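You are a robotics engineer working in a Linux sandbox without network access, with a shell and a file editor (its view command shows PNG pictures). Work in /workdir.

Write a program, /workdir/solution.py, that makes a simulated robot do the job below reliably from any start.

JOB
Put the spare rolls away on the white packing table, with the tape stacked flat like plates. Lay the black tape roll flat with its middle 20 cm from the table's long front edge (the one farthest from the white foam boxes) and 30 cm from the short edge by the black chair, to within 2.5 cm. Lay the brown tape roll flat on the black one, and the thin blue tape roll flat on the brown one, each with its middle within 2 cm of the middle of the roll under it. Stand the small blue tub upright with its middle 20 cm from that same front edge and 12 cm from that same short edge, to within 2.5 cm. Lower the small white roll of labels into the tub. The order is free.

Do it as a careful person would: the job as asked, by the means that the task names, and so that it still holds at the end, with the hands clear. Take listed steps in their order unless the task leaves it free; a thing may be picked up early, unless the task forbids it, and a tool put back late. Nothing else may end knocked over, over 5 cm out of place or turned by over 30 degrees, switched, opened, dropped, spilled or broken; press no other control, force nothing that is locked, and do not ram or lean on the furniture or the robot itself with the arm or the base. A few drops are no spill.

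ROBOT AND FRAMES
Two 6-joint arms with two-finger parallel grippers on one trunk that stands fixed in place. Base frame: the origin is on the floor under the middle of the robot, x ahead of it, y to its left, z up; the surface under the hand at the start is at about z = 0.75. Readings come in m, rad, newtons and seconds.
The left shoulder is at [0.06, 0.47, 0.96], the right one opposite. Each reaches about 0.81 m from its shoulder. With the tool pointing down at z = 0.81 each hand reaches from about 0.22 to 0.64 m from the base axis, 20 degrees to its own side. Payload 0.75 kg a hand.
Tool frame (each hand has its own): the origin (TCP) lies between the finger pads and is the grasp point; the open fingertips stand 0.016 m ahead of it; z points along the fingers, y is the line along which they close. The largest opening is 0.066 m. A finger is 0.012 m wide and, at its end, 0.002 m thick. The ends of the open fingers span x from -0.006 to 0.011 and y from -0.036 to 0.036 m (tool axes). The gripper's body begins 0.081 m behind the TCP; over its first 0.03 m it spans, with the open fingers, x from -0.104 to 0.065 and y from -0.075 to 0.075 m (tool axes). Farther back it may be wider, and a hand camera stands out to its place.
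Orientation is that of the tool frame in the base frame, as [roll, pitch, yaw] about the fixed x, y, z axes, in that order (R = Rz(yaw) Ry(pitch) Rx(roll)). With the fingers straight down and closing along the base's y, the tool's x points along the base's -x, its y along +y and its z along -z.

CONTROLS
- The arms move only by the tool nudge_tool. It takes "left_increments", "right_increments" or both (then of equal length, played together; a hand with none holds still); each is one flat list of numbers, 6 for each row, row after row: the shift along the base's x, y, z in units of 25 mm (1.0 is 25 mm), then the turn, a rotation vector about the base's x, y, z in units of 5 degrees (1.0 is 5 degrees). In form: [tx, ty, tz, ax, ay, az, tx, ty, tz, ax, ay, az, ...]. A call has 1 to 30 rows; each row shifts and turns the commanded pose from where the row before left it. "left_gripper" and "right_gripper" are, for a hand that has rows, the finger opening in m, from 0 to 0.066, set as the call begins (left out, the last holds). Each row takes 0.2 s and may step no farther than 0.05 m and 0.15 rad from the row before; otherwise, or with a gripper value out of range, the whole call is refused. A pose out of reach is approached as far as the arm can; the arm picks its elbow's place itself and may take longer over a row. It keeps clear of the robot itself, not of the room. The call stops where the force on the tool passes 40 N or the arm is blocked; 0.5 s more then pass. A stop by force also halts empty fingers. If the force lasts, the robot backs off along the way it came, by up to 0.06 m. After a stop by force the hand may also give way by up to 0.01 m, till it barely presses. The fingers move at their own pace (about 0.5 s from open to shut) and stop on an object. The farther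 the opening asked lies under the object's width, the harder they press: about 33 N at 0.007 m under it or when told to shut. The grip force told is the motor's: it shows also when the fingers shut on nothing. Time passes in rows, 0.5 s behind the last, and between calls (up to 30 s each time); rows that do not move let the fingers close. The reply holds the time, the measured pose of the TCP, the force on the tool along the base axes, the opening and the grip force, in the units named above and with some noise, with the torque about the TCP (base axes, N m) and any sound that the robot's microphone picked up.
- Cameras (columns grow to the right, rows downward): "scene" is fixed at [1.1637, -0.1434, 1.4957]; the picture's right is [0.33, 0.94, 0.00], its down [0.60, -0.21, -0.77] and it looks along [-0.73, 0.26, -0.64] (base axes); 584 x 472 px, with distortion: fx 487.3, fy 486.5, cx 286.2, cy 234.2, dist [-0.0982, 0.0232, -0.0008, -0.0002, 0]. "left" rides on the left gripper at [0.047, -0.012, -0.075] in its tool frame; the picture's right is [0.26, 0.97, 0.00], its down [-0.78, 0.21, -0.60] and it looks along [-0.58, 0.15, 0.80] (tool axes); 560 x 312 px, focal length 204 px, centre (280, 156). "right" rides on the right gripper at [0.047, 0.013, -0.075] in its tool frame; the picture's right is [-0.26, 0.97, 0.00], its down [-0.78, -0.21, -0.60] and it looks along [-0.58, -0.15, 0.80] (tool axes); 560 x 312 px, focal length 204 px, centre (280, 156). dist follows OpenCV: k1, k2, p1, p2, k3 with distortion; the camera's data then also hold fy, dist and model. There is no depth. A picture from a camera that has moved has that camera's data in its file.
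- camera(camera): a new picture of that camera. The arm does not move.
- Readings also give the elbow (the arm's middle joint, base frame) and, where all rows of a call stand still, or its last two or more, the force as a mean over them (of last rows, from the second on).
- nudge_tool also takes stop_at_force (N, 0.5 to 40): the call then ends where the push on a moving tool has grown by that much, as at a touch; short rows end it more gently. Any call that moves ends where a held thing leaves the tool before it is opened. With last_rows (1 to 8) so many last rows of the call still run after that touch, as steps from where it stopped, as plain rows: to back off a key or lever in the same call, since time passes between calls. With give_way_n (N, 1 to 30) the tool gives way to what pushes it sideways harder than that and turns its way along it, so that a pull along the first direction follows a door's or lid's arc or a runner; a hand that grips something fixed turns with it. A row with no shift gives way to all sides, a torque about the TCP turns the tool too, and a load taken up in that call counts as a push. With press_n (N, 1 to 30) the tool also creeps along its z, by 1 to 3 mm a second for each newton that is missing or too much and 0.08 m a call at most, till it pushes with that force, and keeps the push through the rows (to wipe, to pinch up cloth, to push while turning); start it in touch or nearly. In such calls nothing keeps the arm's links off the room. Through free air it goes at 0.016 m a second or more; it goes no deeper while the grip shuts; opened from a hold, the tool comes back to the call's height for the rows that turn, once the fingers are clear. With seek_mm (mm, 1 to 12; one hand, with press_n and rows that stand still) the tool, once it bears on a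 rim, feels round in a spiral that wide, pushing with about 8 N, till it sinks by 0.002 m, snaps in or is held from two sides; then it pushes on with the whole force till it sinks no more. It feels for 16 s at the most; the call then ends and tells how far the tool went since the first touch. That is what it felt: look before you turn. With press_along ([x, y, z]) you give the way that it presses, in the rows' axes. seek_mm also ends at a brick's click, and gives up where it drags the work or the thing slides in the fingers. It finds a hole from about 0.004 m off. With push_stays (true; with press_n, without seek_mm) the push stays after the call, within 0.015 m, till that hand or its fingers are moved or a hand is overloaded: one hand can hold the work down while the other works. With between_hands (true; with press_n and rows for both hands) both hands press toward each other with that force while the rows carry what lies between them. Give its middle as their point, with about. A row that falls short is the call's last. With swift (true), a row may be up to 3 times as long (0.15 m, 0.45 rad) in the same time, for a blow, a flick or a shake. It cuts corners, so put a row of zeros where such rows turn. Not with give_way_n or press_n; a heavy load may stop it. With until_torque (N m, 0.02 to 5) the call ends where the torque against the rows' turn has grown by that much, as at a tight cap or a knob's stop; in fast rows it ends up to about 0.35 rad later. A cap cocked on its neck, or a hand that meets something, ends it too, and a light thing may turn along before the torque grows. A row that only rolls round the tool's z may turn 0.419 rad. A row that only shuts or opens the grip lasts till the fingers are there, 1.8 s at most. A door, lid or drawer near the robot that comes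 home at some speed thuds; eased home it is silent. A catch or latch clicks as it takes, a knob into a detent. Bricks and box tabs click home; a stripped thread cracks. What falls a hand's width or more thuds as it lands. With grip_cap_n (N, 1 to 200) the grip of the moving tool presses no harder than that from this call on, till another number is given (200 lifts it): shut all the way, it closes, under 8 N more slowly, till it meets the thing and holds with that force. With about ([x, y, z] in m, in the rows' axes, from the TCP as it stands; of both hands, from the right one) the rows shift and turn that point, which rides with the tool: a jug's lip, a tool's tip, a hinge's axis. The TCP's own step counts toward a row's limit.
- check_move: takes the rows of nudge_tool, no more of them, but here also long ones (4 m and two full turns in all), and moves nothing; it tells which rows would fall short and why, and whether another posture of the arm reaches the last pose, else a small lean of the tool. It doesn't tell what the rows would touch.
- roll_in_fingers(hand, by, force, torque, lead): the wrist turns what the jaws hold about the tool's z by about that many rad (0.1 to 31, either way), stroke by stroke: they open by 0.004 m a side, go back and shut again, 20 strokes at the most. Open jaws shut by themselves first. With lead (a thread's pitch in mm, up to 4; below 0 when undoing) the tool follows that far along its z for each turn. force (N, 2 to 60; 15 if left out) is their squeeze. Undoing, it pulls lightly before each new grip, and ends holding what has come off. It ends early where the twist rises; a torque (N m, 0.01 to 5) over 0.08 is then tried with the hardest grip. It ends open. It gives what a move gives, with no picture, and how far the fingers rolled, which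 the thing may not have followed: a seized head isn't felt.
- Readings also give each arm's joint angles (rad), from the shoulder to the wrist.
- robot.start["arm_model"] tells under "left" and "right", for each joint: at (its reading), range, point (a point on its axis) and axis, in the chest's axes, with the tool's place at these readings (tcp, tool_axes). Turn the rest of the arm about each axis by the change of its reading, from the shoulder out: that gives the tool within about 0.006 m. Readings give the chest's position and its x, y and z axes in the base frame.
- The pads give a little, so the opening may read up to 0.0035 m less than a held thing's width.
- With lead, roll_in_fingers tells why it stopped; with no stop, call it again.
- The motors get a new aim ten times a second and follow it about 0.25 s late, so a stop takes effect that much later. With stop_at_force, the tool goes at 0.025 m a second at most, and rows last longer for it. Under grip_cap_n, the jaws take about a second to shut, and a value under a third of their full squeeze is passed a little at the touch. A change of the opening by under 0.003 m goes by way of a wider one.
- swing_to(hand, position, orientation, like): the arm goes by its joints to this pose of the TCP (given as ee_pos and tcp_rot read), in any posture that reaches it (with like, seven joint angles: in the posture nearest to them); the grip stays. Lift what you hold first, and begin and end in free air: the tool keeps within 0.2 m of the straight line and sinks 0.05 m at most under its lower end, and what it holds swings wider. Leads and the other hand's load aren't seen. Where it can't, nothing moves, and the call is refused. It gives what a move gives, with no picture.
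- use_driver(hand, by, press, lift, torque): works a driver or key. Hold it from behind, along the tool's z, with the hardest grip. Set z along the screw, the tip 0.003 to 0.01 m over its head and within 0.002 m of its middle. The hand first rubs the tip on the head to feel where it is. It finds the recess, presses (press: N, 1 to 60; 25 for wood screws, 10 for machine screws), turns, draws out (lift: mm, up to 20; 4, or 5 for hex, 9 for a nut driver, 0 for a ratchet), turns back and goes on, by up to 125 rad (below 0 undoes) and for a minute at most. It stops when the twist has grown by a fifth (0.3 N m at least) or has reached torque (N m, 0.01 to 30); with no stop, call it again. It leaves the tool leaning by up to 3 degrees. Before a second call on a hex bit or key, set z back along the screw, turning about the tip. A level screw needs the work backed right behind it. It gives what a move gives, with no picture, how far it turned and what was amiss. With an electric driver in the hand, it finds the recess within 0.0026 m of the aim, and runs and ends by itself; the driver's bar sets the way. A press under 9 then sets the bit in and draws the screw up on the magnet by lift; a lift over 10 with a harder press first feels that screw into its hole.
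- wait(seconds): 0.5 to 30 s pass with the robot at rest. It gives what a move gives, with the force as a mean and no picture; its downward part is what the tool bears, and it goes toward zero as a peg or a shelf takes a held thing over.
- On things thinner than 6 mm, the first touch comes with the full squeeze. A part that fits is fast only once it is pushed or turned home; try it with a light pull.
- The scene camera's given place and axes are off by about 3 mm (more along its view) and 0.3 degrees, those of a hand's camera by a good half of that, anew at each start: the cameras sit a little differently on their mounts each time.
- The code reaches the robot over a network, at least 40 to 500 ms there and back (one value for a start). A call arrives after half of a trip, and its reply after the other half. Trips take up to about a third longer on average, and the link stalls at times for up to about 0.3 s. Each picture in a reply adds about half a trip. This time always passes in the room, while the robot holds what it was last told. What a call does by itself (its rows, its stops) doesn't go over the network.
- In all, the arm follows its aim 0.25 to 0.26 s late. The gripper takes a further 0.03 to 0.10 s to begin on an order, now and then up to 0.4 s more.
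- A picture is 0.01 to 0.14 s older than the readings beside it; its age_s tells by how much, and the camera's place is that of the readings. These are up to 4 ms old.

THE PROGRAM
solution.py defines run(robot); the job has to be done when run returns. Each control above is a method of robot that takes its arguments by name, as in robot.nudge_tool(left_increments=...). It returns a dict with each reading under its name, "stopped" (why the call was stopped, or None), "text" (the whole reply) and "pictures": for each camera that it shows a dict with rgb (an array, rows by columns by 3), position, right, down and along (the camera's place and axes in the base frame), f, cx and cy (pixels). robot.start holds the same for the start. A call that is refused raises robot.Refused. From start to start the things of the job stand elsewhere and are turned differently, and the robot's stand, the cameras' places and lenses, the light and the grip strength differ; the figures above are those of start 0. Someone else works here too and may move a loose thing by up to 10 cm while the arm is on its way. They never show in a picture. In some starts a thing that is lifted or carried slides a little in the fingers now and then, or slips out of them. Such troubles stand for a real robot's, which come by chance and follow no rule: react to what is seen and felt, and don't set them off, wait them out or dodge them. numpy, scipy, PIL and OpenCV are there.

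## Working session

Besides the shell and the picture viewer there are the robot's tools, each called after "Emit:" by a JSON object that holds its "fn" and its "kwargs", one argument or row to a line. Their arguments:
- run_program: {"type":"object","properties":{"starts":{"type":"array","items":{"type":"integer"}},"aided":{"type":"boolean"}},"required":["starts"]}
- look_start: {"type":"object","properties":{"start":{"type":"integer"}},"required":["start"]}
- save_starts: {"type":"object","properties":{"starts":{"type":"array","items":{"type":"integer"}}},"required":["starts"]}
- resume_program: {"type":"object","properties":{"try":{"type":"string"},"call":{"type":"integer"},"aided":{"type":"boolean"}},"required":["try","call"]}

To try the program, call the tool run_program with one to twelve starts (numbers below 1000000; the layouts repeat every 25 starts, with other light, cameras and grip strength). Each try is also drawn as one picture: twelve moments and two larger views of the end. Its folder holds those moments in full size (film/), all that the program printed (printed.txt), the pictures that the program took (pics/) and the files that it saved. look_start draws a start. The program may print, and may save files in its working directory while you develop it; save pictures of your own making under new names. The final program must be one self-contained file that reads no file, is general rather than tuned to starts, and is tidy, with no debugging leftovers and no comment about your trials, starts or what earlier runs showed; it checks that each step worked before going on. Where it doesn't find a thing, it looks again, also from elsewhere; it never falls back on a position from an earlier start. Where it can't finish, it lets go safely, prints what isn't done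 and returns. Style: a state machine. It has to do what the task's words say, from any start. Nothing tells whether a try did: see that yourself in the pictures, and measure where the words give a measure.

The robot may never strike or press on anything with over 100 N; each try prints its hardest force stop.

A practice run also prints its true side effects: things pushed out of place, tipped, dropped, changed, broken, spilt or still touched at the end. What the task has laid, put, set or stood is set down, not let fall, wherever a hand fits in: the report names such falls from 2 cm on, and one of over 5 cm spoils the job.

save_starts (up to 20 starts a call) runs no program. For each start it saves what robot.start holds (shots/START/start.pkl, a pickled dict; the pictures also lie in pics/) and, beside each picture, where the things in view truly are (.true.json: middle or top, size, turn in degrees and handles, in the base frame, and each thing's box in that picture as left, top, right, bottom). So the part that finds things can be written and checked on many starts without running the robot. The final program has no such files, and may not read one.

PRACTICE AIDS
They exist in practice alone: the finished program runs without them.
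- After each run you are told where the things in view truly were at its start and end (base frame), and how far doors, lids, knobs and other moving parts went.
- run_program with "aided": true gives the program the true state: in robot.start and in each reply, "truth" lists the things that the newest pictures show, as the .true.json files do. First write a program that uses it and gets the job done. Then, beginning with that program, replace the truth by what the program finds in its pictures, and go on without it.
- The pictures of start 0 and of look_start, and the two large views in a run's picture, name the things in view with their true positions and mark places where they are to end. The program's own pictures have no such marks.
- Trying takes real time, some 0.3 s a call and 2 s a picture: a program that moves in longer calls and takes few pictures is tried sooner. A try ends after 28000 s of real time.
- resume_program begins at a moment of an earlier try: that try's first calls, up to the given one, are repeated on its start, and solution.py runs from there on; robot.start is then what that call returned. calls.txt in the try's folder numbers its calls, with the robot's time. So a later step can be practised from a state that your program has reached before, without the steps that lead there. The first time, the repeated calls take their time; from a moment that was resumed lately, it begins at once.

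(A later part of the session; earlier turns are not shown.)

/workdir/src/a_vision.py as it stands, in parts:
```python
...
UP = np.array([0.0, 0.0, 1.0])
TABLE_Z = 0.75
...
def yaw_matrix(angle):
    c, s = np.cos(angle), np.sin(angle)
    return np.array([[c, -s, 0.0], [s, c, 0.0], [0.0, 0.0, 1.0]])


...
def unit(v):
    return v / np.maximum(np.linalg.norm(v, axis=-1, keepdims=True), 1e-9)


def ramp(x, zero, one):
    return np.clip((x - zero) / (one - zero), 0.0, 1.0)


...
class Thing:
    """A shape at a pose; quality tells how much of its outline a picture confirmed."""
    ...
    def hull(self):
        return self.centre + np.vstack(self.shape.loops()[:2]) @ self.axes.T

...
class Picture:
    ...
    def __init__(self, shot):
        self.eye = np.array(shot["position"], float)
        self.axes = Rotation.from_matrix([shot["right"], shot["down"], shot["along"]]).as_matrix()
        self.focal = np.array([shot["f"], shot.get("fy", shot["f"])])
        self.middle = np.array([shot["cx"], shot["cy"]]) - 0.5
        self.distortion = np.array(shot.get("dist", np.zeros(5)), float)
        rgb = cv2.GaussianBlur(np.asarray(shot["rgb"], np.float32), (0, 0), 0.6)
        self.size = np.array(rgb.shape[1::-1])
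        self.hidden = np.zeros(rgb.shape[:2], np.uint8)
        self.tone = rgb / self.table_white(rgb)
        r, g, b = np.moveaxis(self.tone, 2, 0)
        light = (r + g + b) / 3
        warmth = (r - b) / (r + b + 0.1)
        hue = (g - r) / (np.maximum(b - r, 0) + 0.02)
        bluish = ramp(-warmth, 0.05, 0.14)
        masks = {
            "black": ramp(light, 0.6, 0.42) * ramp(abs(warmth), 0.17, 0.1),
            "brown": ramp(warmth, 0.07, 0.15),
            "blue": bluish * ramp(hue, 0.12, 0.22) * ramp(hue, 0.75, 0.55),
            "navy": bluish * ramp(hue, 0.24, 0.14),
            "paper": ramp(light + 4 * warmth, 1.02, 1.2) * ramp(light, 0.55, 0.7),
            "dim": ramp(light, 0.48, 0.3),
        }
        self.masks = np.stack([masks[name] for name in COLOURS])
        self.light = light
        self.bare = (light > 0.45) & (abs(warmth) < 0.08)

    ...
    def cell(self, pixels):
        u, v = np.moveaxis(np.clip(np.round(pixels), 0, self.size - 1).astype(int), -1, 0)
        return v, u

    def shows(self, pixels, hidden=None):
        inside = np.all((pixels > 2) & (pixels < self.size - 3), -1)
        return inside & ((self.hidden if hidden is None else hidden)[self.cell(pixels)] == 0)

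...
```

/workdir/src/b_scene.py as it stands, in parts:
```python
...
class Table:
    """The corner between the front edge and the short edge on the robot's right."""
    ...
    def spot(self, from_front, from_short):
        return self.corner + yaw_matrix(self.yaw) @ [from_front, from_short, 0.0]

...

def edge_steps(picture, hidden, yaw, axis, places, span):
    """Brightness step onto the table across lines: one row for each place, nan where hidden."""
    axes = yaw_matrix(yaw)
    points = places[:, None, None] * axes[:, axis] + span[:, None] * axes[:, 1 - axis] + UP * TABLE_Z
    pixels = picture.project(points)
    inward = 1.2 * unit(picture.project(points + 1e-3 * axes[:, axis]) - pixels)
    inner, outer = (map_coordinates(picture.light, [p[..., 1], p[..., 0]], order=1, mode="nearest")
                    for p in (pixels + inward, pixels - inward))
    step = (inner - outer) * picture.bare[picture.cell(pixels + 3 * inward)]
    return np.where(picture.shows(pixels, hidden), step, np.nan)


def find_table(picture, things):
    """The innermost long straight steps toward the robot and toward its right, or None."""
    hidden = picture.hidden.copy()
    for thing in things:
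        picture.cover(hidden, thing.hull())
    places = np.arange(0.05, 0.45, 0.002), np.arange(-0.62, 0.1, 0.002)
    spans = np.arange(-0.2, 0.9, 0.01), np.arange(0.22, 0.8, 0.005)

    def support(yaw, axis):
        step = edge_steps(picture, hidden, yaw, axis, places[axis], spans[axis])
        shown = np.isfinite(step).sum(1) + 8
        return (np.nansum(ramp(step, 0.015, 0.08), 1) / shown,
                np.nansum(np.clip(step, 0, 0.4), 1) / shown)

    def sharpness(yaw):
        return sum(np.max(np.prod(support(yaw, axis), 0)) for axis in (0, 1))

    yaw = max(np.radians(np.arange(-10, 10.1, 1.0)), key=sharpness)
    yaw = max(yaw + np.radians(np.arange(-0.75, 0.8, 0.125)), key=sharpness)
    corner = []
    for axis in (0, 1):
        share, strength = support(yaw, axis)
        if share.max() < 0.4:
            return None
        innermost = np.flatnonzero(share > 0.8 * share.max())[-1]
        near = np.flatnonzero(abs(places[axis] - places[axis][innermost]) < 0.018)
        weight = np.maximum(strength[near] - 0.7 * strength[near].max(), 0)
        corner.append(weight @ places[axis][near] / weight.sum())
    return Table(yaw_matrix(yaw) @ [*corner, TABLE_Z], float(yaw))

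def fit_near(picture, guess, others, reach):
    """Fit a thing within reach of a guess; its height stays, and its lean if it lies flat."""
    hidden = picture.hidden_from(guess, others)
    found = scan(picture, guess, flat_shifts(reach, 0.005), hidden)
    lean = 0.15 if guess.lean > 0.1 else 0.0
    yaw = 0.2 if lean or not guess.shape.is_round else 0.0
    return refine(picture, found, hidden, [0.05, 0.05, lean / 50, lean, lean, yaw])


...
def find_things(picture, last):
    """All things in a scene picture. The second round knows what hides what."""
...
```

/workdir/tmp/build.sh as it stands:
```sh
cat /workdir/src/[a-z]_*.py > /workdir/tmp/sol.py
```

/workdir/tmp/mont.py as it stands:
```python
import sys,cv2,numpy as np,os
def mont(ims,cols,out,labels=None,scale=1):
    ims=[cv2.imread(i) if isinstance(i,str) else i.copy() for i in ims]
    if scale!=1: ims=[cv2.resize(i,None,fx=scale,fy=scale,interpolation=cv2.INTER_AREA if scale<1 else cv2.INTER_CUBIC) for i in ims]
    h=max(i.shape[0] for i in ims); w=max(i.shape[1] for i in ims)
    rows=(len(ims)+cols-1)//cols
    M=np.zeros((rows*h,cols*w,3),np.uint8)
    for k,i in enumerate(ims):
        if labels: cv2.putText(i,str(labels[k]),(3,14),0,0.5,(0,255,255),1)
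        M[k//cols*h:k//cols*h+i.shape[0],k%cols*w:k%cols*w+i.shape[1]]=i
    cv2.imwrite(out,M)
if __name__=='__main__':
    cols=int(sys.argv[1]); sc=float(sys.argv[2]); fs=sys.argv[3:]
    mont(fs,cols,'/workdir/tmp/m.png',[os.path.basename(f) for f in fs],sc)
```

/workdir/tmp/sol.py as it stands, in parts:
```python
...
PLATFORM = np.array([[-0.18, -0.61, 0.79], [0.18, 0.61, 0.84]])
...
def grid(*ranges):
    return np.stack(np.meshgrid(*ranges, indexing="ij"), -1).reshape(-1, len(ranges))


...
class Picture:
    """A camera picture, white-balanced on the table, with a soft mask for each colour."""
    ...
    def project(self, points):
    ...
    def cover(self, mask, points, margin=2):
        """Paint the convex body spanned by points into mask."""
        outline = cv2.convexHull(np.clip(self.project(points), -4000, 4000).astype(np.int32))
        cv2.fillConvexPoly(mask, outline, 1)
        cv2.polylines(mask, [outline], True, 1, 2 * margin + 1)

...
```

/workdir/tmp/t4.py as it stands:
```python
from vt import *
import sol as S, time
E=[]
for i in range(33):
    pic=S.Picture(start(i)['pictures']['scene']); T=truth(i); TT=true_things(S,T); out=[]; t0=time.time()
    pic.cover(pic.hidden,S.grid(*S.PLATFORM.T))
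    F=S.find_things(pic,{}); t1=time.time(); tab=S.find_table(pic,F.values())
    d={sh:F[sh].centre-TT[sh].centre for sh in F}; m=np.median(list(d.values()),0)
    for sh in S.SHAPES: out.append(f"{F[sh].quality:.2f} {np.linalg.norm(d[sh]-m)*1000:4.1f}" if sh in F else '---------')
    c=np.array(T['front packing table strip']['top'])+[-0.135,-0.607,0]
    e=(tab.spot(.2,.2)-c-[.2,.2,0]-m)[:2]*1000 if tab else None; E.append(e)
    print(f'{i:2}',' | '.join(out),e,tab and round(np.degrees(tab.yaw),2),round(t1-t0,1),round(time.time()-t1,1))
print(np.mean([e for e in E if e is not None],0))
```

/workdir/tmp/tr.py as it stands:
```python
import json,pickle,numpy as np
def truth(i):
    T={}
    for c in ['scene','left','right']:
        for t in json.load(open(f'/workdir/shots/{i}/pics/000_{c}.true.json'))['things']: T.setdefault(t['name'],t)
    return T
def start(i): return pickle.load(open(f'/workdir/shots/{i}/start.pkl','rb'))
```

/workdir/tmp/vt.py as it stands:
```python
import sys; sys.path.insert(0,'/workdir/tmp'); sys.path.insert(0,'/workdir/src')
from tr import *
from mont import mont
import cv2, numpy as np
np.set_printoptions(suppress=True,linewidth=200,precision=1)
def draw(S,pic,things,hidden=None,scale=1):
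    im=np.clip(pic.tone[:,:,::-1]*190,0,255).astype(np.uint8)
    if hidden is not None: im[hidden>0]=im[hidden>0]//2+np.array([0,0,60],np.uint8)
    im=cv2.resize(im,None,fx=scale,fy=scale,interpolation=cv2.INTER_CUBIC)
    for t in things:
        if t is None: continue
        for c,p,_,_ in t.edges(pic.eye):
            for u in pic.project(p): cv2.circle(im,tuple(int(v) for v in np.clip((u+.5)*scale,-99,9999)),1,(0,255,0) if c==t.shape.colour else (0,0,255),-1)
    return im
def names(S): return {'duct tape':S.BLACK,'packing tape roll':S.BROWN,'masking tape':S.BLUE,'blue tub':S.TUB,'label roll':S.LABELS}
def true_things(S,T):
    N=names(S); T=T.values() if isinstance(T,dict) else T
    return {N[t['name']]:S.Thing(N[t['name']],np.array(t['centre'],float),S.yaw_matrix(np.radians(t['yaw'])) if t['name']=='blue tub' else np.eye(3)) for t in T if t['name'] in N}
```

```bash
cd /workdir/tmp && sh build.sh && time python t4.py; cat t5.py; cat ../solution.py
```

```text
 0 0.93  1.7 | 0.85  0.6 | 0.93  1.5 | 0.81  3.8 | 0.96  0.9 [ 2.4 -0.9] 0.12 1.4 0.6
 1 0.79  0.4 | 0.62  0.7 | 0.91  0.8 | 0.79  0.1 | 0.95  0.0 [7.2 0.8] 0.0 2.2 0.8
 2 0.87  0.3 | 0.93  0.1 | 0.77  0.9 | 0.66  2.1 | 0.96  0.3 [4.8 0.1] -0.12 2.0 0.8
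 3 0.89  0.3 | 0.90  0.5 | 0.77  1.0 | 0.68  0.5 | 0.96  0.2 [23.7  0.5] -0.38 2.9 0.8
 4 0.85  0.2 | 0.92  1.2 | 0.93  0.6 | 0.73  2.7 | 0.95  0.8 [7.9 2.3] 0.12 3.7 0.5
 5 0.93  0.8 | 0.90  0.6 | 0.93  1.1 | 0.86  1.7 | 0.95  0.0 [22.9  1.3] -0.12 1.3 0.5
 6 0.88  1.2 | 0.91  0.6 | 0.90  1.3 | 0.83  0.7 | 0.96  0.6 [18.5  1.4] 0.0 1.3 0.6
 7 0.90  1.4 | 0.89  2.2 | 0.91  0.6 | 0.85  5.1 | 0.96  0.7 [ 7.2 -4.6] 0.0 1.8 0.7
 8 0.72  1.2 | 0.86  0.6 | 0.64  0.8 | 0.84  0.9 | 0.96  0.6 [7.  0.4] -0.25 2.0 0.6
 9 0.93  1.2 | 0.92  0.9 | 0.87  1.8 | 0.92  9.4 | 0.95  1.2 [-0.7  7.8] -0.38 1.9 0.5
10 0.95  0.3 | 0.92  2.6 | 0.88  1.0 | 0.86  3.5 | 0.89  2.3 [9.9 4.6] 0.25 2.6 0.5
11 0.87  0.4 | 0.91  0.5 | 0.86  1.0 | 0.70  2.0 | 0.96  0.4 [24.  -0.8] -0.12 2.1 0.5
12 0.91  1.5 | 0.94  0.8 | 0.81  1.0 | 0.76  2.4 | 0.96  0.7 [23.6  0.5] 0.12 1.4 0.6
13 0.92  1.6 | 0.83  2.0 | 0.67  1.9 | 0.78  2.2 | 0.94  0.8 [ 5.6 -0.1] 0.38 1.5 0.6
14 0.89  0.6 | 0.95  0.3 | 0.93  1.4 | 0.80  0.2 | 0.96  0.0 [5.2 1.1] -0.25 1.3 0.6
15 0.88  0.3 | 0.85  0.7 | 0.93  0.6 | 0.76  4.2 | 0.96  0.1 [ 7.6 -1.1] 0.12 2.8 0.5
16 0.85  0.6 | 0.65  0.0 | 0.88  0.5 | 0.75  1.3 | 0.96  0.9 [ 6.7 -1.3] 0.0 1.4 0.5
17 0.88  3.3 | 0.87  3.1 | 0.92  5.7 | 0.61  4.9 | 0.96  1.0 [ 3.4 -3.6] 0.0 2.8 0.5
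18 0.86  0.6 | 0.86  0.5 | 0.81  1.0 | 0.75  1.6 | 0.94  0.7 [5.4 0. ] -0.25 1.6 0.5
19 0.93  0.7 | 0.88  0.5 | 0.86  0.6 | 0.92  4.0 | 0.96  1.3 [6.7 1.1] 0.0 3.0 0.6
20 0.88  1.1 | 0.93  0.5 | 0.85  2.0 | 0.75  0.1 | 0.96  0.5 [1.6 2.2] -0.25 1.7 0.5
21 0.87  2.4 | 0.87  1.3 | 0.81  1.7 | 0.73  1.5 | 0.96  1.2 [-19.6  -1.2] 0.12 1.7 0.6
22 0.86  0.9 | 0.78  1.2 | 0.88  1.6 | 0.81  1.3 | 0.96  0.5 [ 5.  -0.5] -0.38 1.1 0.5
23 0.94  2.4 | 0.94  0.7 | 0.88  2.6 | 0.69  7.9 | 0.96  1.3 [ 6.6 -0.7] 0.0 3.5 0.5
24 0.89  0.3 | 0.90  0.5 | 0.82  0.5 | 0.77  0.7 | 0.83  0.6 [14.6  0.5] 0.0 1.1 0.5
25 0.88  0.5 | 0.84  0.1 | 0.93  1.8 | 0.88  0.2 | 0.96  0.3 [ 6.4 -1.5] 0.0 1.7 0.6
26 0.86  0.8 | 0.95  2.4 | 0.92  2.9 | 0.59  2.2 | 0.96  0.9 [6.5 3.2] -0.25 1.5 0.5
27 0.90  0.4 | 0.95  1.0 | 0.88  0.6 | 0.80  0.5 | 0.96  0.6 [20.1  0.6] -0.12 1.5 0.6
28 0.94  0.5 | 0.94  1.3 | 0.87  0.7 | 0.77  2.1 | 0.96  0.8 [-20.8   1.7] -0.62 1.3 0.6
29 0.84  0.5 | 0.72  1.3 | 0.83  0.6 | 0.94  4.6 | 0.96  0.2 [ 6.1 -1.4] 0.12 1.7 0.5
30 0.88  0.0 | 0.86  0.5 | 0.86  0.5 | 0.83  1.7 | 0.95  0.2 [ 7.8 -0.4] 0.12 1.2 0.5
31 0.81  0.0 | 0.93  1.9 | 0.89  1.8 | 0.83  2.1 | 0.96  1.0 [8.1 2. ] 0.12 1.7 0.5
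32 0.92  2.1 | 0.93  2.3 | 0.89  3.0 | 0.78  4.4 | 0.96  0.7 [16.6 -4.1] -0.38 1.4 0.5
[7.8 0.3]
from vt import *
import sol as S, time
ims=[]
for i in (3,21,28,12):
    pic=S.Picture(start(i)['pictures']['scene']); T=truth(i); TT=true_things(S,T)
    pic.cover(pic.hidden,S.grid(*S.PLATFORM.T))
    c=np.array(T['front packing table strip']['top'])+[-0.135,-0.607,0]
    P=S.grid(np.arange(0.08,0.3,0.0015),np.arange(-0.3,0.9,0.0015),[0.75]); u=pic.project(P).astype('float32').reshape(147,-1,2)
    im=cv2.remap(draw(S,pic,[],pic.hidden),u[...,0],u[...,1],cv2.INTER_CUBIC); im[int((c[0]+.005-.08)/.0015),::20]=(0,255,0); ims.append(im)
mont(ims,2,'m1.png'); ims=[]
for i in (9,23,17,26,2,11,7,0):
    pic=S.Picture(start(i)['pictures']['scene']); T=truth(i); TT=true_things(S,T)
    t=S.fit_near(pic,TT[S.TUB],[],0.03); im=draw(S,pic,[t],None,4); u=pic.project(t.centre)*4
    ims.append(cv2.getRectSubPix(im,(400,380),tuple(u)))
mont(ims,4,'m2.png')
a=cv2.imread('m1.png');b=cv2.imread('m2.png'); w=min(a.shape[1],b.shape[1]); cv2.imwrite('m.png',np.vstack([a[:,:w],b[:,:w]]))
import numpy as np, pickle, time
from scipy.spatial.transform import Rotation as Rot
LOG=[]
def run(robot):
    r=robot.start
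    rng=np.random.default_rng(int(r['left_ee_pos'][0]*1e4))
    LOG.append(('start',None,r))
    def pose(r,h): return np.array(r[h+'_ee_pos']), Rot.from_euler('xyz',r[h+'_tcp_rot'])
    cmd={h:list(pose(r,h)) for h in ('left','right')}
    def move(h,p,R=None,step=0.03,hold=0,tag='',**kw):
        p0,R0=cmd[h]; R=R0 if R is None else R; p=np.array(p)
        rv=(R*R0.inv()).as_rotvec(); d=p-p0
        n=max(1,int(np.ceil(max(np.linalg.norm(d)/step,np.linalg.norm(rv)/0.12))))
        rows=[list(d/n/0.025)+list(rv/n/np.radians(5))]*n+[[0]*6]*hold
        r=robot.nudge_tool(**{h+'_increments':[float(v) for row in rows for v in row]},**kw)
        cmd[h]=[p,R]
        if r['stopped']: print(tag,r['stopped'])
        LOG.append((tag,(h,p,R.as_matrix()),r))
        return r
    def cam(c,tag=''):
        r=robot.camera(camera=c); LOG.append((tag,c,r)); return r
    T={t['name']:t for t in r['truth']}
    down=Rot.from_euler('xyz',[np.pi,0,np.pi])
    def ori(az,tilt=0): return Rot.from_euler('z',az,degrees=True)*Rot.from_euler('y',-tilt,degrees=True)*down
    S={'left':np.array([0.06,0.47,0.96]),'right':np.array([0.06,-0.47,0.96])}
    park={'left':[0.25,0.5,1.05],'right':[0.25,-0.5,1.05]}
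    for h in S: move(h,park[h],ori(0),tag='park')
    cam('scene','parked')
    for h in S:
        for name in ['duct tape','label roll','packing tape roll','blue tub','masking tape']:
            c=np.array(T[name]['centre']); top=T[name]['foot_top_z'][1]
            d=c-S[h]; az=np.degrees(np.arctan2(d[1],d[0])); dist=np.hypot(d[0],d[1])
            if dist>0.72: continue
            for k,hh in enumerate([0.13,0.07]):
                for tilt in [0,10,20,30,40]:
                    R=ori(az+rng.uniform(-25,25),tilt); M=R.as_matrix()
                    p=np.array([c[0],c[1],top])-hh*M[:,2]+M[:,0]*0.03*(1-k)+M[:,1]*rng.uniform(-0.02,0.02)
                    p[2]=max(p[2],0.885)
                    if np.linalg.norm(p-0.2*M[:,2]-S[h])<0.58: break
                else: continue
                if k==0: move(h,[cmd[h][0][0],cmd[h][0][1],max(0.95,cmd[h][0][2])],tag='up')
                move(h,p,R,tag='view',hold=1); cam(h,name)
            if name in('label roll','blue tub'):
                for j in range(6):
                    move(h,cmd[h][0]+np.append(rng.normal(0,0.005,2),rng.uniform(-0.003,0.008)),tag='small',hold=1)
                cam(h,name)
        move(h,cmd[h][0]+[0,0,0.05],tag='up')
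        move(h,park[h],ori(0),tag='park')
        for g in (0.05,0.035,0.018,0.002):
            move(h,park[h],tag='gap',hold=3,**{h+'_gripper':g}); cam(h,'gap')
    pickle.dump(LOG,open('log.pkl','wb'))
real	1m22.830s
user	1m22.792s
sys	0m0.116s
```

View /workdir/start0/pics/000_scene.png

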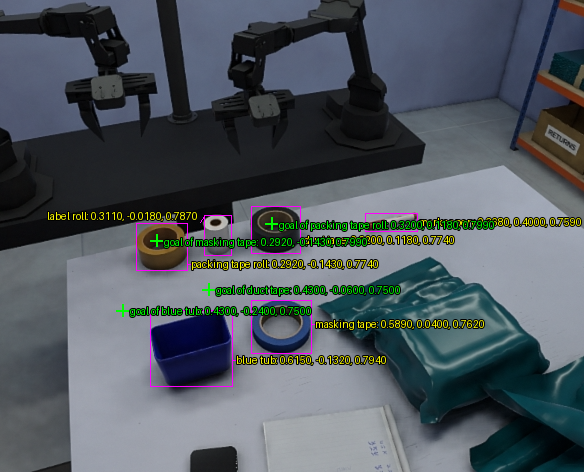

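```bash
cd /workdir/tmp && cat > t6.py <<'EOF'
from vt import *
import sol as S, time
ims=[]
for i in (3,5,6,11,12,21,24,27,28,32,0,9):
    pic=S.Picture(start(i)['pictures']['scene']); T=truth(i); TT=true_things(S,T)
    pic.cover(pic.hidden,S.grid(*S.PLATFORM.T))
    c=np.array(T['front packing table strip']['top'])+[-0.135,-0.607,0]
    P=S.grid(np.arange(0.09,0.3,0.0015),np.arange(-0.4,0.9,0.0016),[0.75]); u=pic.project(P).astype('float32').reshape(140,-1,2)
    im=cv2.remap(draw(S,pic,[],pic.hidden),u[...,0],u[...,1],cv2.INTER_CUBIC); im[int((c[0]+.005-.09)/.0015),::20]=(0,255,0); ims.append(im)
    print(i,pic.eye.round(2).tolist(),c.round(3).tolist())
mont(ims,2,'m.png',(3,5,6,11,12,21,24,27,28,32,0,9))
EOF
python t6.py
```

```text
3 [0.6, -0.43, 1.53] [0.18, -0.21, 0.75]
5 [1.4, -0.1, 1.8] [0.18, -0.31, 0.75]
6 [0.78, -0.23, 1.63] [0.18, -0.16, 0.75]
11 [0.75, -0.3, 1.69] [0.18, -0.21, 0.75]
12 [0.97, -0.19, 1.54] [0.18, -0.16, 0.75]
21 [0.81, -0.26, 1.6] [0.18, -0.21, 0.75]
24 [0.83, -0.24, 1.64] [0.18, -0.21, 0.75]
27 [0.45, -0.66, 1.49] [0.18, -0.31, 0.75]
28 [0.65, -0.47, 1.45] [0.18, -0.21, 0.75]
32 [0.65, -0.58, 1.45] [0.18, -0.31, 0.75]
0 [1.16, -0.14, 1.5] [0.23, -0.36, 0.75]
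9 [0.37, 1.34, 1.53] [0.18, -0.16, 0.75]
```

View /workdir/tmp/m.png

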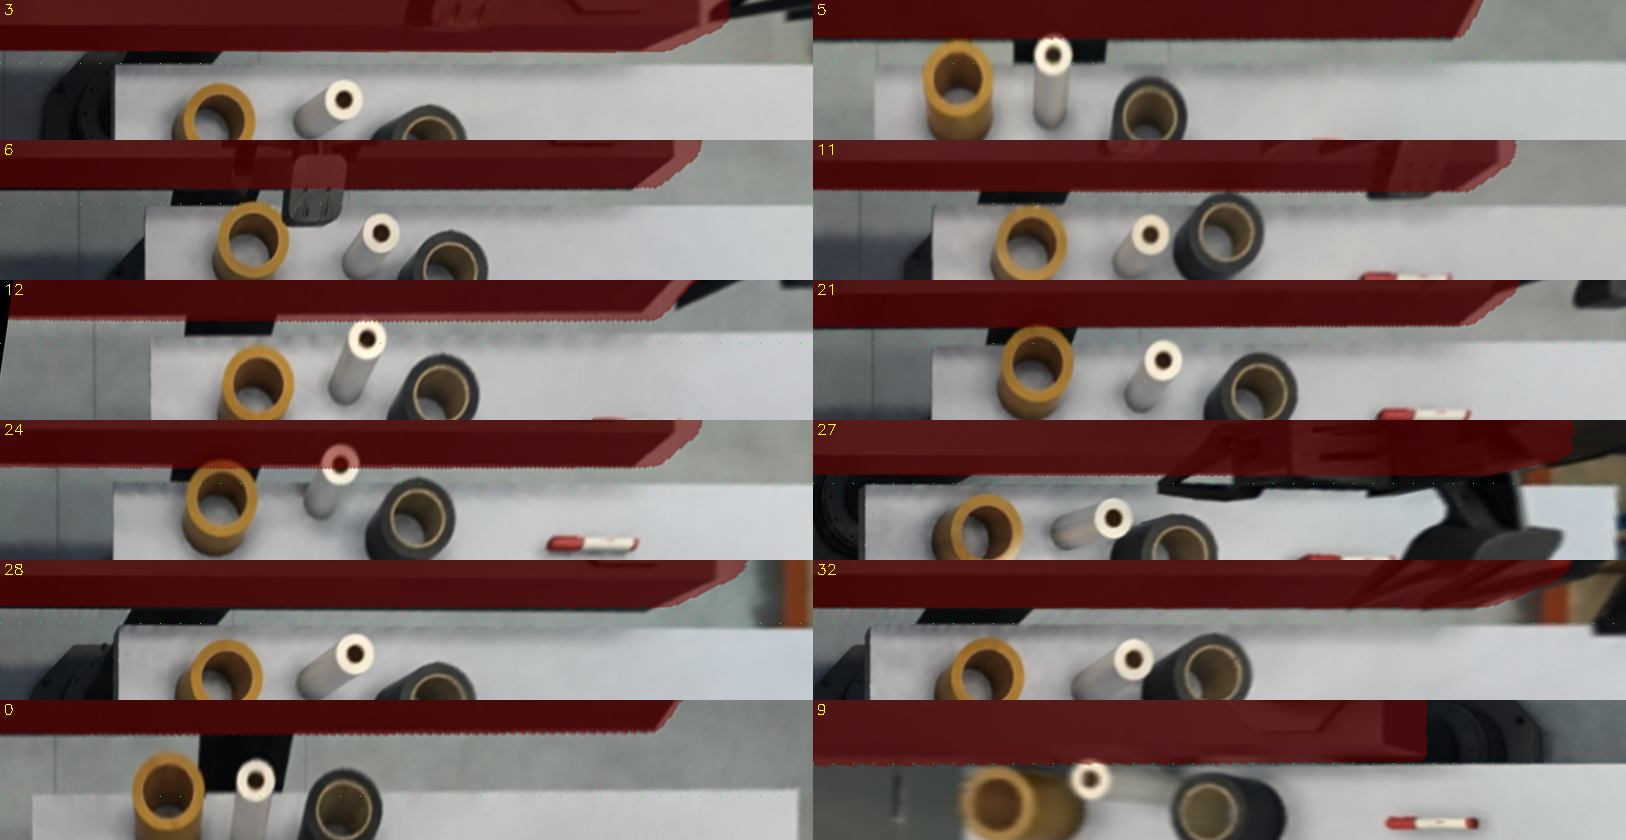

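```bash
cd /workdir/tmp && cat > t7.py <<'EOF'
from vt import *
import sol as S, time
import matplotlib; matplotlib.use('Agg'); import matplotlib.pyplot as plt
fig,ax=plt.subplots(4,6,figsize=(18,10)); ax=ax.ravel()
for k,i in enumerate((3,5,6,11,12,21,24,27,28,32,0,9,1,2,4,7,8,10,13,17,20,23,26,19)):
    pic=S.Picture(start(i)['pictures']['scene']); T=truth(i); TT=true_things(S,T)
    c=np.array(T['front packing table strip']['top'])+[-0.135,-0.607,0]
    xs=np.arange(-0.05,0.06,0.001)
    P=S.grid(xs+c[0],np.arange(0.35,0.55,0.002),[0.75]); u=pic.project(P).astype('float32').reshape(len(xs),-1,2)
    im=np.median(cv2.remap(pic.tone.astype('float32'),u[...,0],u[...,1],cv2.INTER_LINEAR),1)
    r,g,b=im.T; l=im.mean(1)
    ax[k].plot(xs*1000,l,'k'); ax[k].plot(xs*1000,10*(b-g)/(l+.1),'b'); ax[k].plot(xs*1000,10*(r-g)/(l+.1),'r'); ax[k].set_title(str(i)); ax[k].set_ylim(-1,1.2); ax[k].grid()
plt.tight_layout(); plt.savefig('m.png',dpi=85)
EOF
python t7.py
```

```text
Traceback (most recent call last):
  File "/workdir/tmp/t7.py", line 3, in <module>
    import matplotlib; matplotlib.use('Agg'); import matplotlib.pyplot as plt
    ^^^^^^^^^^^^^^^^^
ModuleNotFoundError: No module named 'matplotlib'
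```

View /workdir/tmp/m.png

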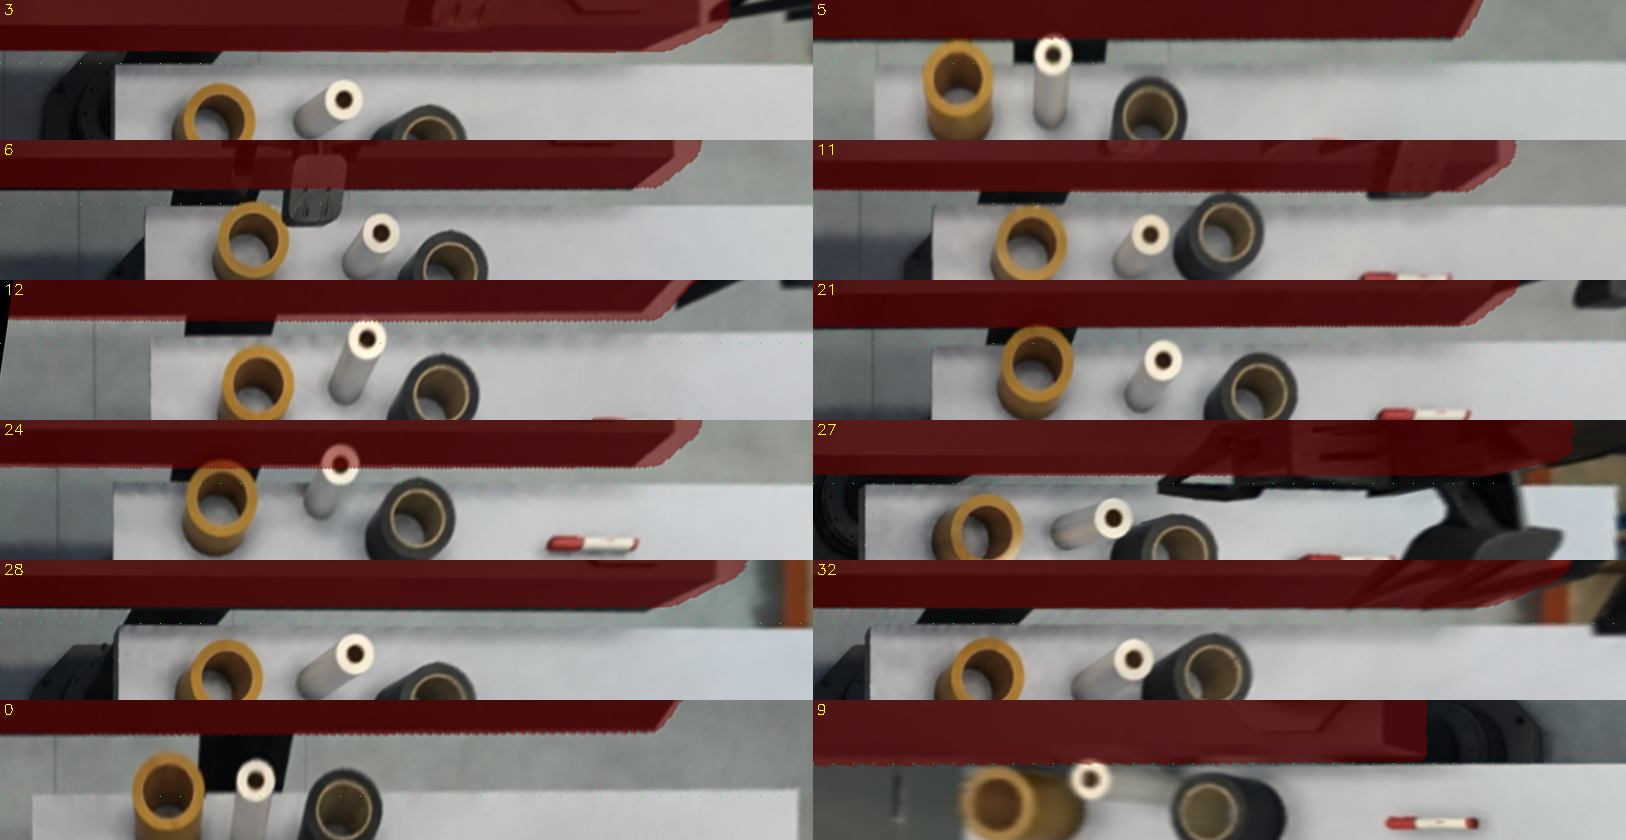

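```bash
cd /workdir/tmp && cat > t7.py <<'EOF'
from vt import *
import sol as S, time
for k,i in enumerate((3,5,6,11,12,21,24,27,28,32,0,9,1,2,4,7,8,10,13,17,20,23,26,19)):
    pic=S.Picture(start(i)['pictures']['scene']); T=truth(i); TT=true_things(S,T)
    c=np.array(T['front packing table strip']['top'])+[-0.135,-0.607,0]
    xs=np.arange(-0.03,0.05,0.005)
    P=S.grid(xs+c[0],np.arange(0.35,0.55,0.002),[0.75]); u=pic.project(P).astype('float32').reshape(len(xs),-1,2)
    im=np.median(cv2.remap(pic.tone.astype('float32'),u[...,0],u[...,1],cv2.INTER_LINEAR),1)
    r,g,b=im.T; l=im.mean(1)
    print(f'{i:2}',' '.join(f'{v*100:3.0f}' for v in l),'|',' '.join(f'{v*100:3.0f}' for v in (g-(r+b)/2)/(l+.1)*10))
EOF
python t7.py
```

```text
 3  18  18  19  45  79  81  82  79  76  79  82  87  92  97  99 100 | -12  -6  10  29  34  39  35  26  12   7   5   5   6   6   4   6
 5  52  74  79  79  78  78  78  81  84  86  89  92  95  98 100 101 |  35  33  39  42  40  35  34  24  18  12  13  14  14  15  14  14
 6  16  16  16  55  79  79  79  79  75  77  80  83  88  92  95  97 |  -6   1  17  25  24  25  27  19   8   2   3   2   2   2   1   0
11  17  16  19  46  74  78  78  78  78  79  82  85  90  95  98 100 | -16 -12  -6  12  17  17  19  18   8   1  -2  -3  -3  -2  -1  -2
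12  79  78  78  78  78  79  81  84  88  92  96  98 100 100 101 100 |  27  27  25  23  16   7   1  -2  -0   2   0   0   0   1   0   1
21  14  23  62  79  79  78  78  78  79  81  84  89  93  96  98  99 | -15  13  23  25  28  26  19  14   6   1   1   3   5   2   4   3
24  15  20  57  81  82  82  82  83  84  86  89  95  99 102 105 105 |   3  16  24  27  28  30  25  18   6   1   1   4   3   3   2   2
27  11  19  20  22  21  19  14   9  10  50  88  93  98 102 104 105 |  12  25  21  27  19  21  18   1  19   9  11  11  14  11  11  11
28  17  17  17  35  74  78  78  79  77  76  78  82  87  92  96  98 |   2   6  18  33  25  31  34  35  22  11  10   9  10   6   6   6
32  18  18  29  66  80  80  81  81  81  84  87  90  94  99 102 104 |  -6   1  13  18  25  25  23  17  11   3   2   2   2   2   2   1
 0  75  75  75  75  76  85  99 102 102 102 102 102 101 101 101 101 |  26  27  26  24  19  13   4   0  -0  -2  -1   0   1   1   2  -0
 9  30  30  29  29  25  12  11  38  72  78  81  87  92  97  99  99 |  24  12   1  -1 -10 -20  -3   4  12  10   9  10   8   7  11   9
 1  18  18  17  32  70  75  75  75  77  80  83  87  92  95  98 100 |  -9  -0   5  16  18  22  20  15   6   2   4  -0   1   1   1   2
 2  21  48  75  79  79  80  81  85  87  89  92  95  98 100 101 102 |  10  20  20  25  24  22  15   3  -1  -4  -3  -0  -2   1   0  -0
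 4  13  38  64  64  64  65  69  77  80  85  90  95  99 101 102 102 |   5  17  16  22  23  20  11   3   3  -0  -1  -1   3   2   0   3
 7  13  17  49  71  70  69  68  67  76  84  87  91  95  99 102 103 |  -9  -4  13  15  20  16  13  11   5  -0  -1  -0   2   3   4   2
 8  15  15  15  15  44  73  74  74  74  75  79  81  84  89  94  98 |  -9  -4   1  17  25  18  26  25  24  16   8   2   0  -1   2   2
10  27  28  28  28  25  25  26  35  70  83  85  90  94  98 100 101 |  24  28  30  34  32  26  23  20  11   9  11   9  11   9   6   4
13  68  78  77  77  77  76  78  79  81  84  88  91  94  96  97  97 |  26  28  28  32  30  25  20  12   5   4   1   5   4   5   3   1
17  12  12  12  11  20  79 105 104 104 104 104 104 104 103 104 104 | -27 -42 -35 -27 -13   4   6   4   4   4   5   3   1   0   2   3
20  13  24  63  76  76  77  77  79  82  84  86  90  93  97  99 100 |   0  28  24  27  29  27  21  15   4   1   2   4   2   1   3   2
23  37  37  35  33  33  32  42  95 106 104 104 103 104 104 104 103 |   8   2  -7   4   4  -2  -3   5   2   4   4   5   4   2   3   3
26  12  12  16  40  68  75  75  76  76  80  83  85  88  92  95  98 | -19 -11  12  26  26  32  31  25  20  13   6   5   4   5   6   8
19  31  32  32  33  33  32  29  30  44  82  91  94  98 102 104 104 |  24  27  27  26  31  20  23  23  16   6   5   5   4   3   4   6
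```

```bash
cd /workdir && python - <<'EOF'
import re
s=open('src/b_scene.py').read()
a=s.index('def edge_steps'); b=s.index('def fit_near')
new='''def edge_steps(picture, hidden, yaw, axis, places, span):
    """Step from floor to table across lines: one row for each place, nan where hidden."""
    axes = yaw_matrix(yaw)
    points = places[:, None, None] * axes[:, axis] + span[:, None] * axes[:, 1 - axis] + UP * TABLE_Z
    pixels = picture.project(points)
    inward = 1.2 * unit(picture.project(points + 1e-3 * axes[:, axis]) - pixels)

    def across(image, width):
        inner, outer = (map_coordinates(image, [p[..., 1], p[..., 0]], order=1, mode="nearest")
                        for p in (pixels + width * inward, pixels - width * inward))
        return inner - outer

    # The table is brighter than the floor and, in the robot's shadow too, less green.
    greener = gaussian_filter1d(across(picture.green, 1.5), 2, axis=1)
    step = across(picture.light, 1) - 8 * greener
    step *= picture.bare[picture.cell(pixels + 3 * inward)]
    return np.where(picture.shows(pixels, hidden), step, np.nan)


def find_table(picture, things):
    """The innermost long straight steps toward the robot and toward its right, or None."""
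    hidden = picture.hidden.copy()
    for thing in things:
        picture.cover(hidden, thing.hull())
    places = np.arange(0.05, 0.45, 0.002), np.arange(-0.62, 0.1, 0.002)
    spans = np.arange(-0.2, 0.9, 0.01), np.arange(0.22, 0.8, 0.005)

    def support(yaw, axis):
        step = edge_steps(picture, hidden, yaw, axis, places[axis], spans[axis])
        shown = np.isfinite(step).sum(1) + 8
        return (np.nansum(ramp(step, 0.03, 0.11), 1) / shown,
                np.nansum(np.clip(step, 0, 0.4), 1) / shown)

    def sharpness(yaw):
        return sum(np.max(np.prod(support(yaw, axis), 0)) for axis in (0, 1))

    yaw = max(np.radians(np.arange(-10, 10.1, 1.0)), key=sharpness)
    yaw = max(yaw + np.radians(np.arange(-0.75, 0.8, 0.125)), key=sharpness)
    corner = []
    for axis in (0, 1):
        share, strength = support(yaw, axis)
        if share.max() < 0.4:
            return None
        inner_end = places[axis][share > 0.75 * share.max()][-1]
        near = np.flatnonzero(abs(places[axis] - inner_end + 0.002) < 0.013)
        weight = np.maximum(strength[near] - 0.7 * strength[near].max(), 0)
        corner.append(weight @ places[axis][near] / weight.sum())
    return Table(yaw_matrix(yaw) @ [*corner, TABLE_Z], float(yaw))


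'''
open('src/b_scene.py','w').write(s[:a]+new+s[b:])
s=open('src/a_vision.py').read()
s=s.replace("        self.light = light\n","        self.light, self.green = light, g - (r + b) / 2\n")
open('src/a_vision.py','w').write(s)
EOF
cd tmp && sh build.sh && cat > t8.py <<'EOF'
from vt import *
import sol as S, time, pickle, os
E=[]
C=pickle.load(open('found.pkl','rb')) if os.path.exists('found.pkl') else {}
for i in range(33):
    pic=S.Picture(start(i)['pictures']['scene']); T=truth(i); TT=true_things(S,T)
    pic.cover(pic.hidden,S.grid(*S.PLATFORM.T))
    if i not in C:
        F=S.find_things(pic,{}); C[i]={sh.name:(t.centre,t.axes) for sh,t in F.items()}
    F={sh:S.Thing(sh,*C[i][sh.name]) for sh in S.SHAPES}
    tab=S.find_table(pic,F.values())
    d={sh:F[sh].centre-TT[sh].centre for sh in F}; m=np.median(list(d.values()),0)
    c=np.array(T['front packing table strip']['top'])+[-0.135,-0.607,0]
    e=(tab.spot(.2,.2)-c-[.2,.2,0]-m)[:2]*1000 if tab else None; E.append(e)
    sp=np.arange(0.05,0.45,0.002); hid=pic.hidden.copy()
    for t in F.values(): pic.cover(hid,t.hull())
    st=S.edge_steps(pic,hid,tab.yaw,0,sp,np.arange(-0.2,0.9,0.01)); sh=np.nansum(S.ramp(st,.03,.11),1)/(np.isfinite(st).sum(1)+8)
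    k=int((c[0]+m[0]-0.05)/0.002)
    print(f'{i:2}',e,tab and round(np.degrees(tab.yaw),2),' '.join(f'{v*100:2.0f}' for v in sh[k-14:k+20]), pic.eye.round(1))
pickle.dump(C,open('found.pkl','wb'))
print(np.mean([e for e in E if e is not None],0))
EOF
python t8.py
```

```text
 0 [ 2.4 -1.1] 0.12  1  0  0  0  0  0  1  1  3 12 35 66 85 89 90 90 90 89 89 87 60 21  5  1  0  0  0  0  0  0  0  0  0  0 [ 1.2 -0.1  1.5]
 1 [7.  0.6] 0.0  0  0  0  0  0  0  0  0  0 16 26  5  7 21 45 59 71 75 76 77 74 64 38 25 20 19 18 17 19 17 16 12 10  6 [ 0.7 -0.2  1.8]
 2 [4.7 0.1] -0.12  0  0  0  0  0  0  0  0  1  1  4 11 40 68 81 87 87 88 88 88 82 61 39 27 22 22 23 23 22 20 16 10  6  3 [ 0.9 -0.2  1.8]
 3 [5.1 0.8] -0.12  0  0  0  0  0  0  0 28 55  3  1  3 12 35 53 77 86 92 93 87 53 21 12 13 17 22 27 27 24 19 12  7  2  1 [ 0.6 -0.4  1.5]
 4 [7.8 2.6] 0.12  0  0  0  0  0  0  3 23  3  2  2  1  3  7 28 44 84 90 90 89 86 44 15 15 21 24 27 26 25 24 21 18 14  9 [0.8 1.  1.6]
 5 [5.6 0.9] 0.12 57 58 58 52 10  1  0  0  0  1  2  9 30 62 77 81 83 84 86 89 90 89 78 60 46 38 34 33 33 32 29 25 20 13 [ 1.4 -0.1  1.8]
 6 [6.9 0.7] 0.12  0  0  0  0 31 47 50 50 23  0  0  0  0  5 30 61 70 75 77 76 63 40 18 14 15 19 22 26 26 23 18 15 11  8 [ 0.8 -0.2  1.6]
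 7 [ 7.2 -4.8] 0.0 34 36 32 31 32 31  8  1  2  2  2  1  5 17 39 69 91 92 92 90 90 76 29 14 10 11 12 12 11 10  8  8  7  6 [0.9 1.  1.5]
 8 [6.9 0.4] -0.25  3  2  3 58 57 56 56 54 11  1  1  0  1  8 29 59 75 79 81 83 81 67 47 22 18 20 25 30 30 28 25 21 18 13 [ 0.8 -0.5  1.5]
 9 [-0.7  6.8] -0.38  0  0  0  0  0  0  0  0  0  0  0  2 76 82 85 87 83 66 46 24  6  5 10 14 16 16 16 15 12  8  3  1  0  0 [0.4 1.3 1.5]
10 [9.6 2.4] 0.25  0  0  0  0  0  0  0  0  0  0  0  0  0  0  6  4 37 76 80 80 80 57  4  9 19 25 25 22 18 12  8  7  5  3 [0.1 1.3 1.5]
11 [ 4.7 -1. ] -0.12  0  0  0  0  0  0  0 16 45 26 11 12 16 30 55 66 71 78 82 83 72 48 32 23 21 22 23 23 22 20 15 10  5  2 [ 0.8 -0.3  1.7]
12 [ 4.8 -0.3] 0.38  7  6  5  3  1  0  2  1  1  2  3  9 25 56 72 82 85 87 88 85 78 59 37 23 17 16 16 16 17 17 17 15 12  8 [ 1.  -0.2  1.5]
13 [ 7.5 -0.7] 0.62 52 52 52 52 26  0  0  0  0  0  0  0  6 26 58 67 70 70 70 74 77 75 68 45 24 18 17 19 19 17 14 10  8  6 [ 1.2 -0.5  1.6]
14 [7.1 0.4] 0.0  1 18 54 55 55 55 55 52 17  2  1  2  8 26 54 73 83 87 89 89 89 86 72 47 29 23 24 26 26 26 24 22 18 12 [1.  0.4 1.8]
15 [5.  0.6] -0.12  0  0  0  0  0  2 25 35 11  2  2  1  2 12 54 87 92 93 90 78 53 22 13 14 16 17 17 17 15 12  9  5  2  0 [0.8 1.  1.7]
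16 [ 7.6 -1.1] 0.12  0  0  0  0  0  3 28 34 34 33 25  5  4 16 46 68 74 77 80 79 68 59 54 37 21 18 20 23 26 26 23 21 18 13 [ 0.8 -0.2  1.8]
17 [ 4.8 -1.8] 0.12  0  0  0  0  0  0  0  0  1  5 13 26 47 60 77 93 93 93 93 87 34  3  0  0  0  0  0  0  0  0  0  0  0  0 [0.8 1.1 1.7]
18 [5.3 0. ] -0.25  7  6  5  7  7  5  4  0  0  0  0  0  4 32 85 93 93 93 93 93 88 35  5  0  0  0  0  0  0  0  0  0  0  0 [ 0.8 -0.1  1.8]
19 [1.2 0.2] -0.38  0  0  0  0  0  0  0  0  0  0  0  0  0  6 79 79 79 79 54  9  0  0  1  4  5  5 11 14 15 13  9  5  2  0 [0.1 1.1 1.5]
20 [6.9 1.5] 0.25  0  0  0 28 53 55 55 10  1  1  1  3 14 41 67 77 77 79 81 84 83 73 54 26 15 14 18 19 20 20 18 14 11  9 [ 0.9 -0.4  1.6]
21 [ 4.8 -1.8] 0.25  0  0  0  3 32 59 64 27  1  1  1  2 13 39 59 73 80 83 86 86 75 43 18 12 13 17 19 19 18 13 10  6  4  1 [ 0.8 -0.3  1.6]
22 [ 4.7 -0.4] -0.38  0  0  0  0  2  3  2  0 21 44  3  0  5 28 60 77 83 85 85 82 59 24 13 15 21 26 30 31 30 26 21 16 11  7 [ 0.7 -0.2  1.8]
23 [ 6.5 -1.9] 0.0  0  0  0  0  0  0  0  0  0  0  1  3  6 22 44 78 92 92 92 92 85 10  1  0  0  0  0  0  0  0  0  0  0  0 [0.3 1.3 1.6]
24 [7.8 0.2] 0.0  0  0  0  0  0  0 17 47 38  5  0  0  0  4 25 59 70 72 76 81 79 75 70 50 28 21 23 25 24 21 19 15 11  8 [ 0.8 -0.2  1.6]
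25 [ 6.3 -1. ] 0.0  2  2  1  2  2  2  1  2  2  2  2  1  3 13 45 85 87 88 88 87 87 76 15  0  0  0  0  0  0  0  0  0  0  0 [0.9 0.9 1.5]
26 [7.5 2.4] -0.12  0  3 13 55 57 55 53 52 46 11  2  3  7 22 54 75 83 86 86 87 87 85 78 64 41 27 23 23 23 22 19 15 12  8 [1.  0.1 1.8]
27 [9.  0.5] -0.12  0  0  0  0  0  0  0  0  0  0  7  4  1  6 11 20 25 32 52 54 39 28 25 27 23 20 24 28 27 25 20 16  9  4 [ 0.5 -0.7  1.5]
28 [5.5 1.3] -0.25  0  0  2 33 59 58 58 57  4  1  1  1  3 15 38 61 69 79 85 81 59 40 21 15 16 19 21 25 28 27 22 14  7  3 [ 0.6 -0.5  1.4]
29 [7.1 0.1] 0.25  0  0  0  0  0  0  0  0  0  0  0  0  0  0  8 75 91 92 92 92 90 56  5  3  9 16 20 22 21 19 15 11  8  5 [0.5 1.  1.8]
30 [ 9.1 -0.6] 0.25  0 19 40 50 49 47 29  4  1  1  1  3 14 35 58 81 87 88 89 90 90 90 90 85 79 61 43 33 30 29 29 28 26 23 [1.1 0.4 1.6]
31 [7.8 2. ] 0.12  0  0  0  0  0  0  0  0 20 32  8  2  1  1  9 46 79 86 87 87 85 83 51 22 19 24 28 32 31 28 22 15  9  4 [0.8 0.9 1.8]
32 [ 3.3 -4.5] -0.25  0  0  0  9 47 64 61 48  3  2  2  3 12 28 43 60 63 67 71 74 60 36 24 20 21 24 26 26 21 15 11  8  5  4 [ 0.6 -0.6  1.4]
[6.  0.1]
```

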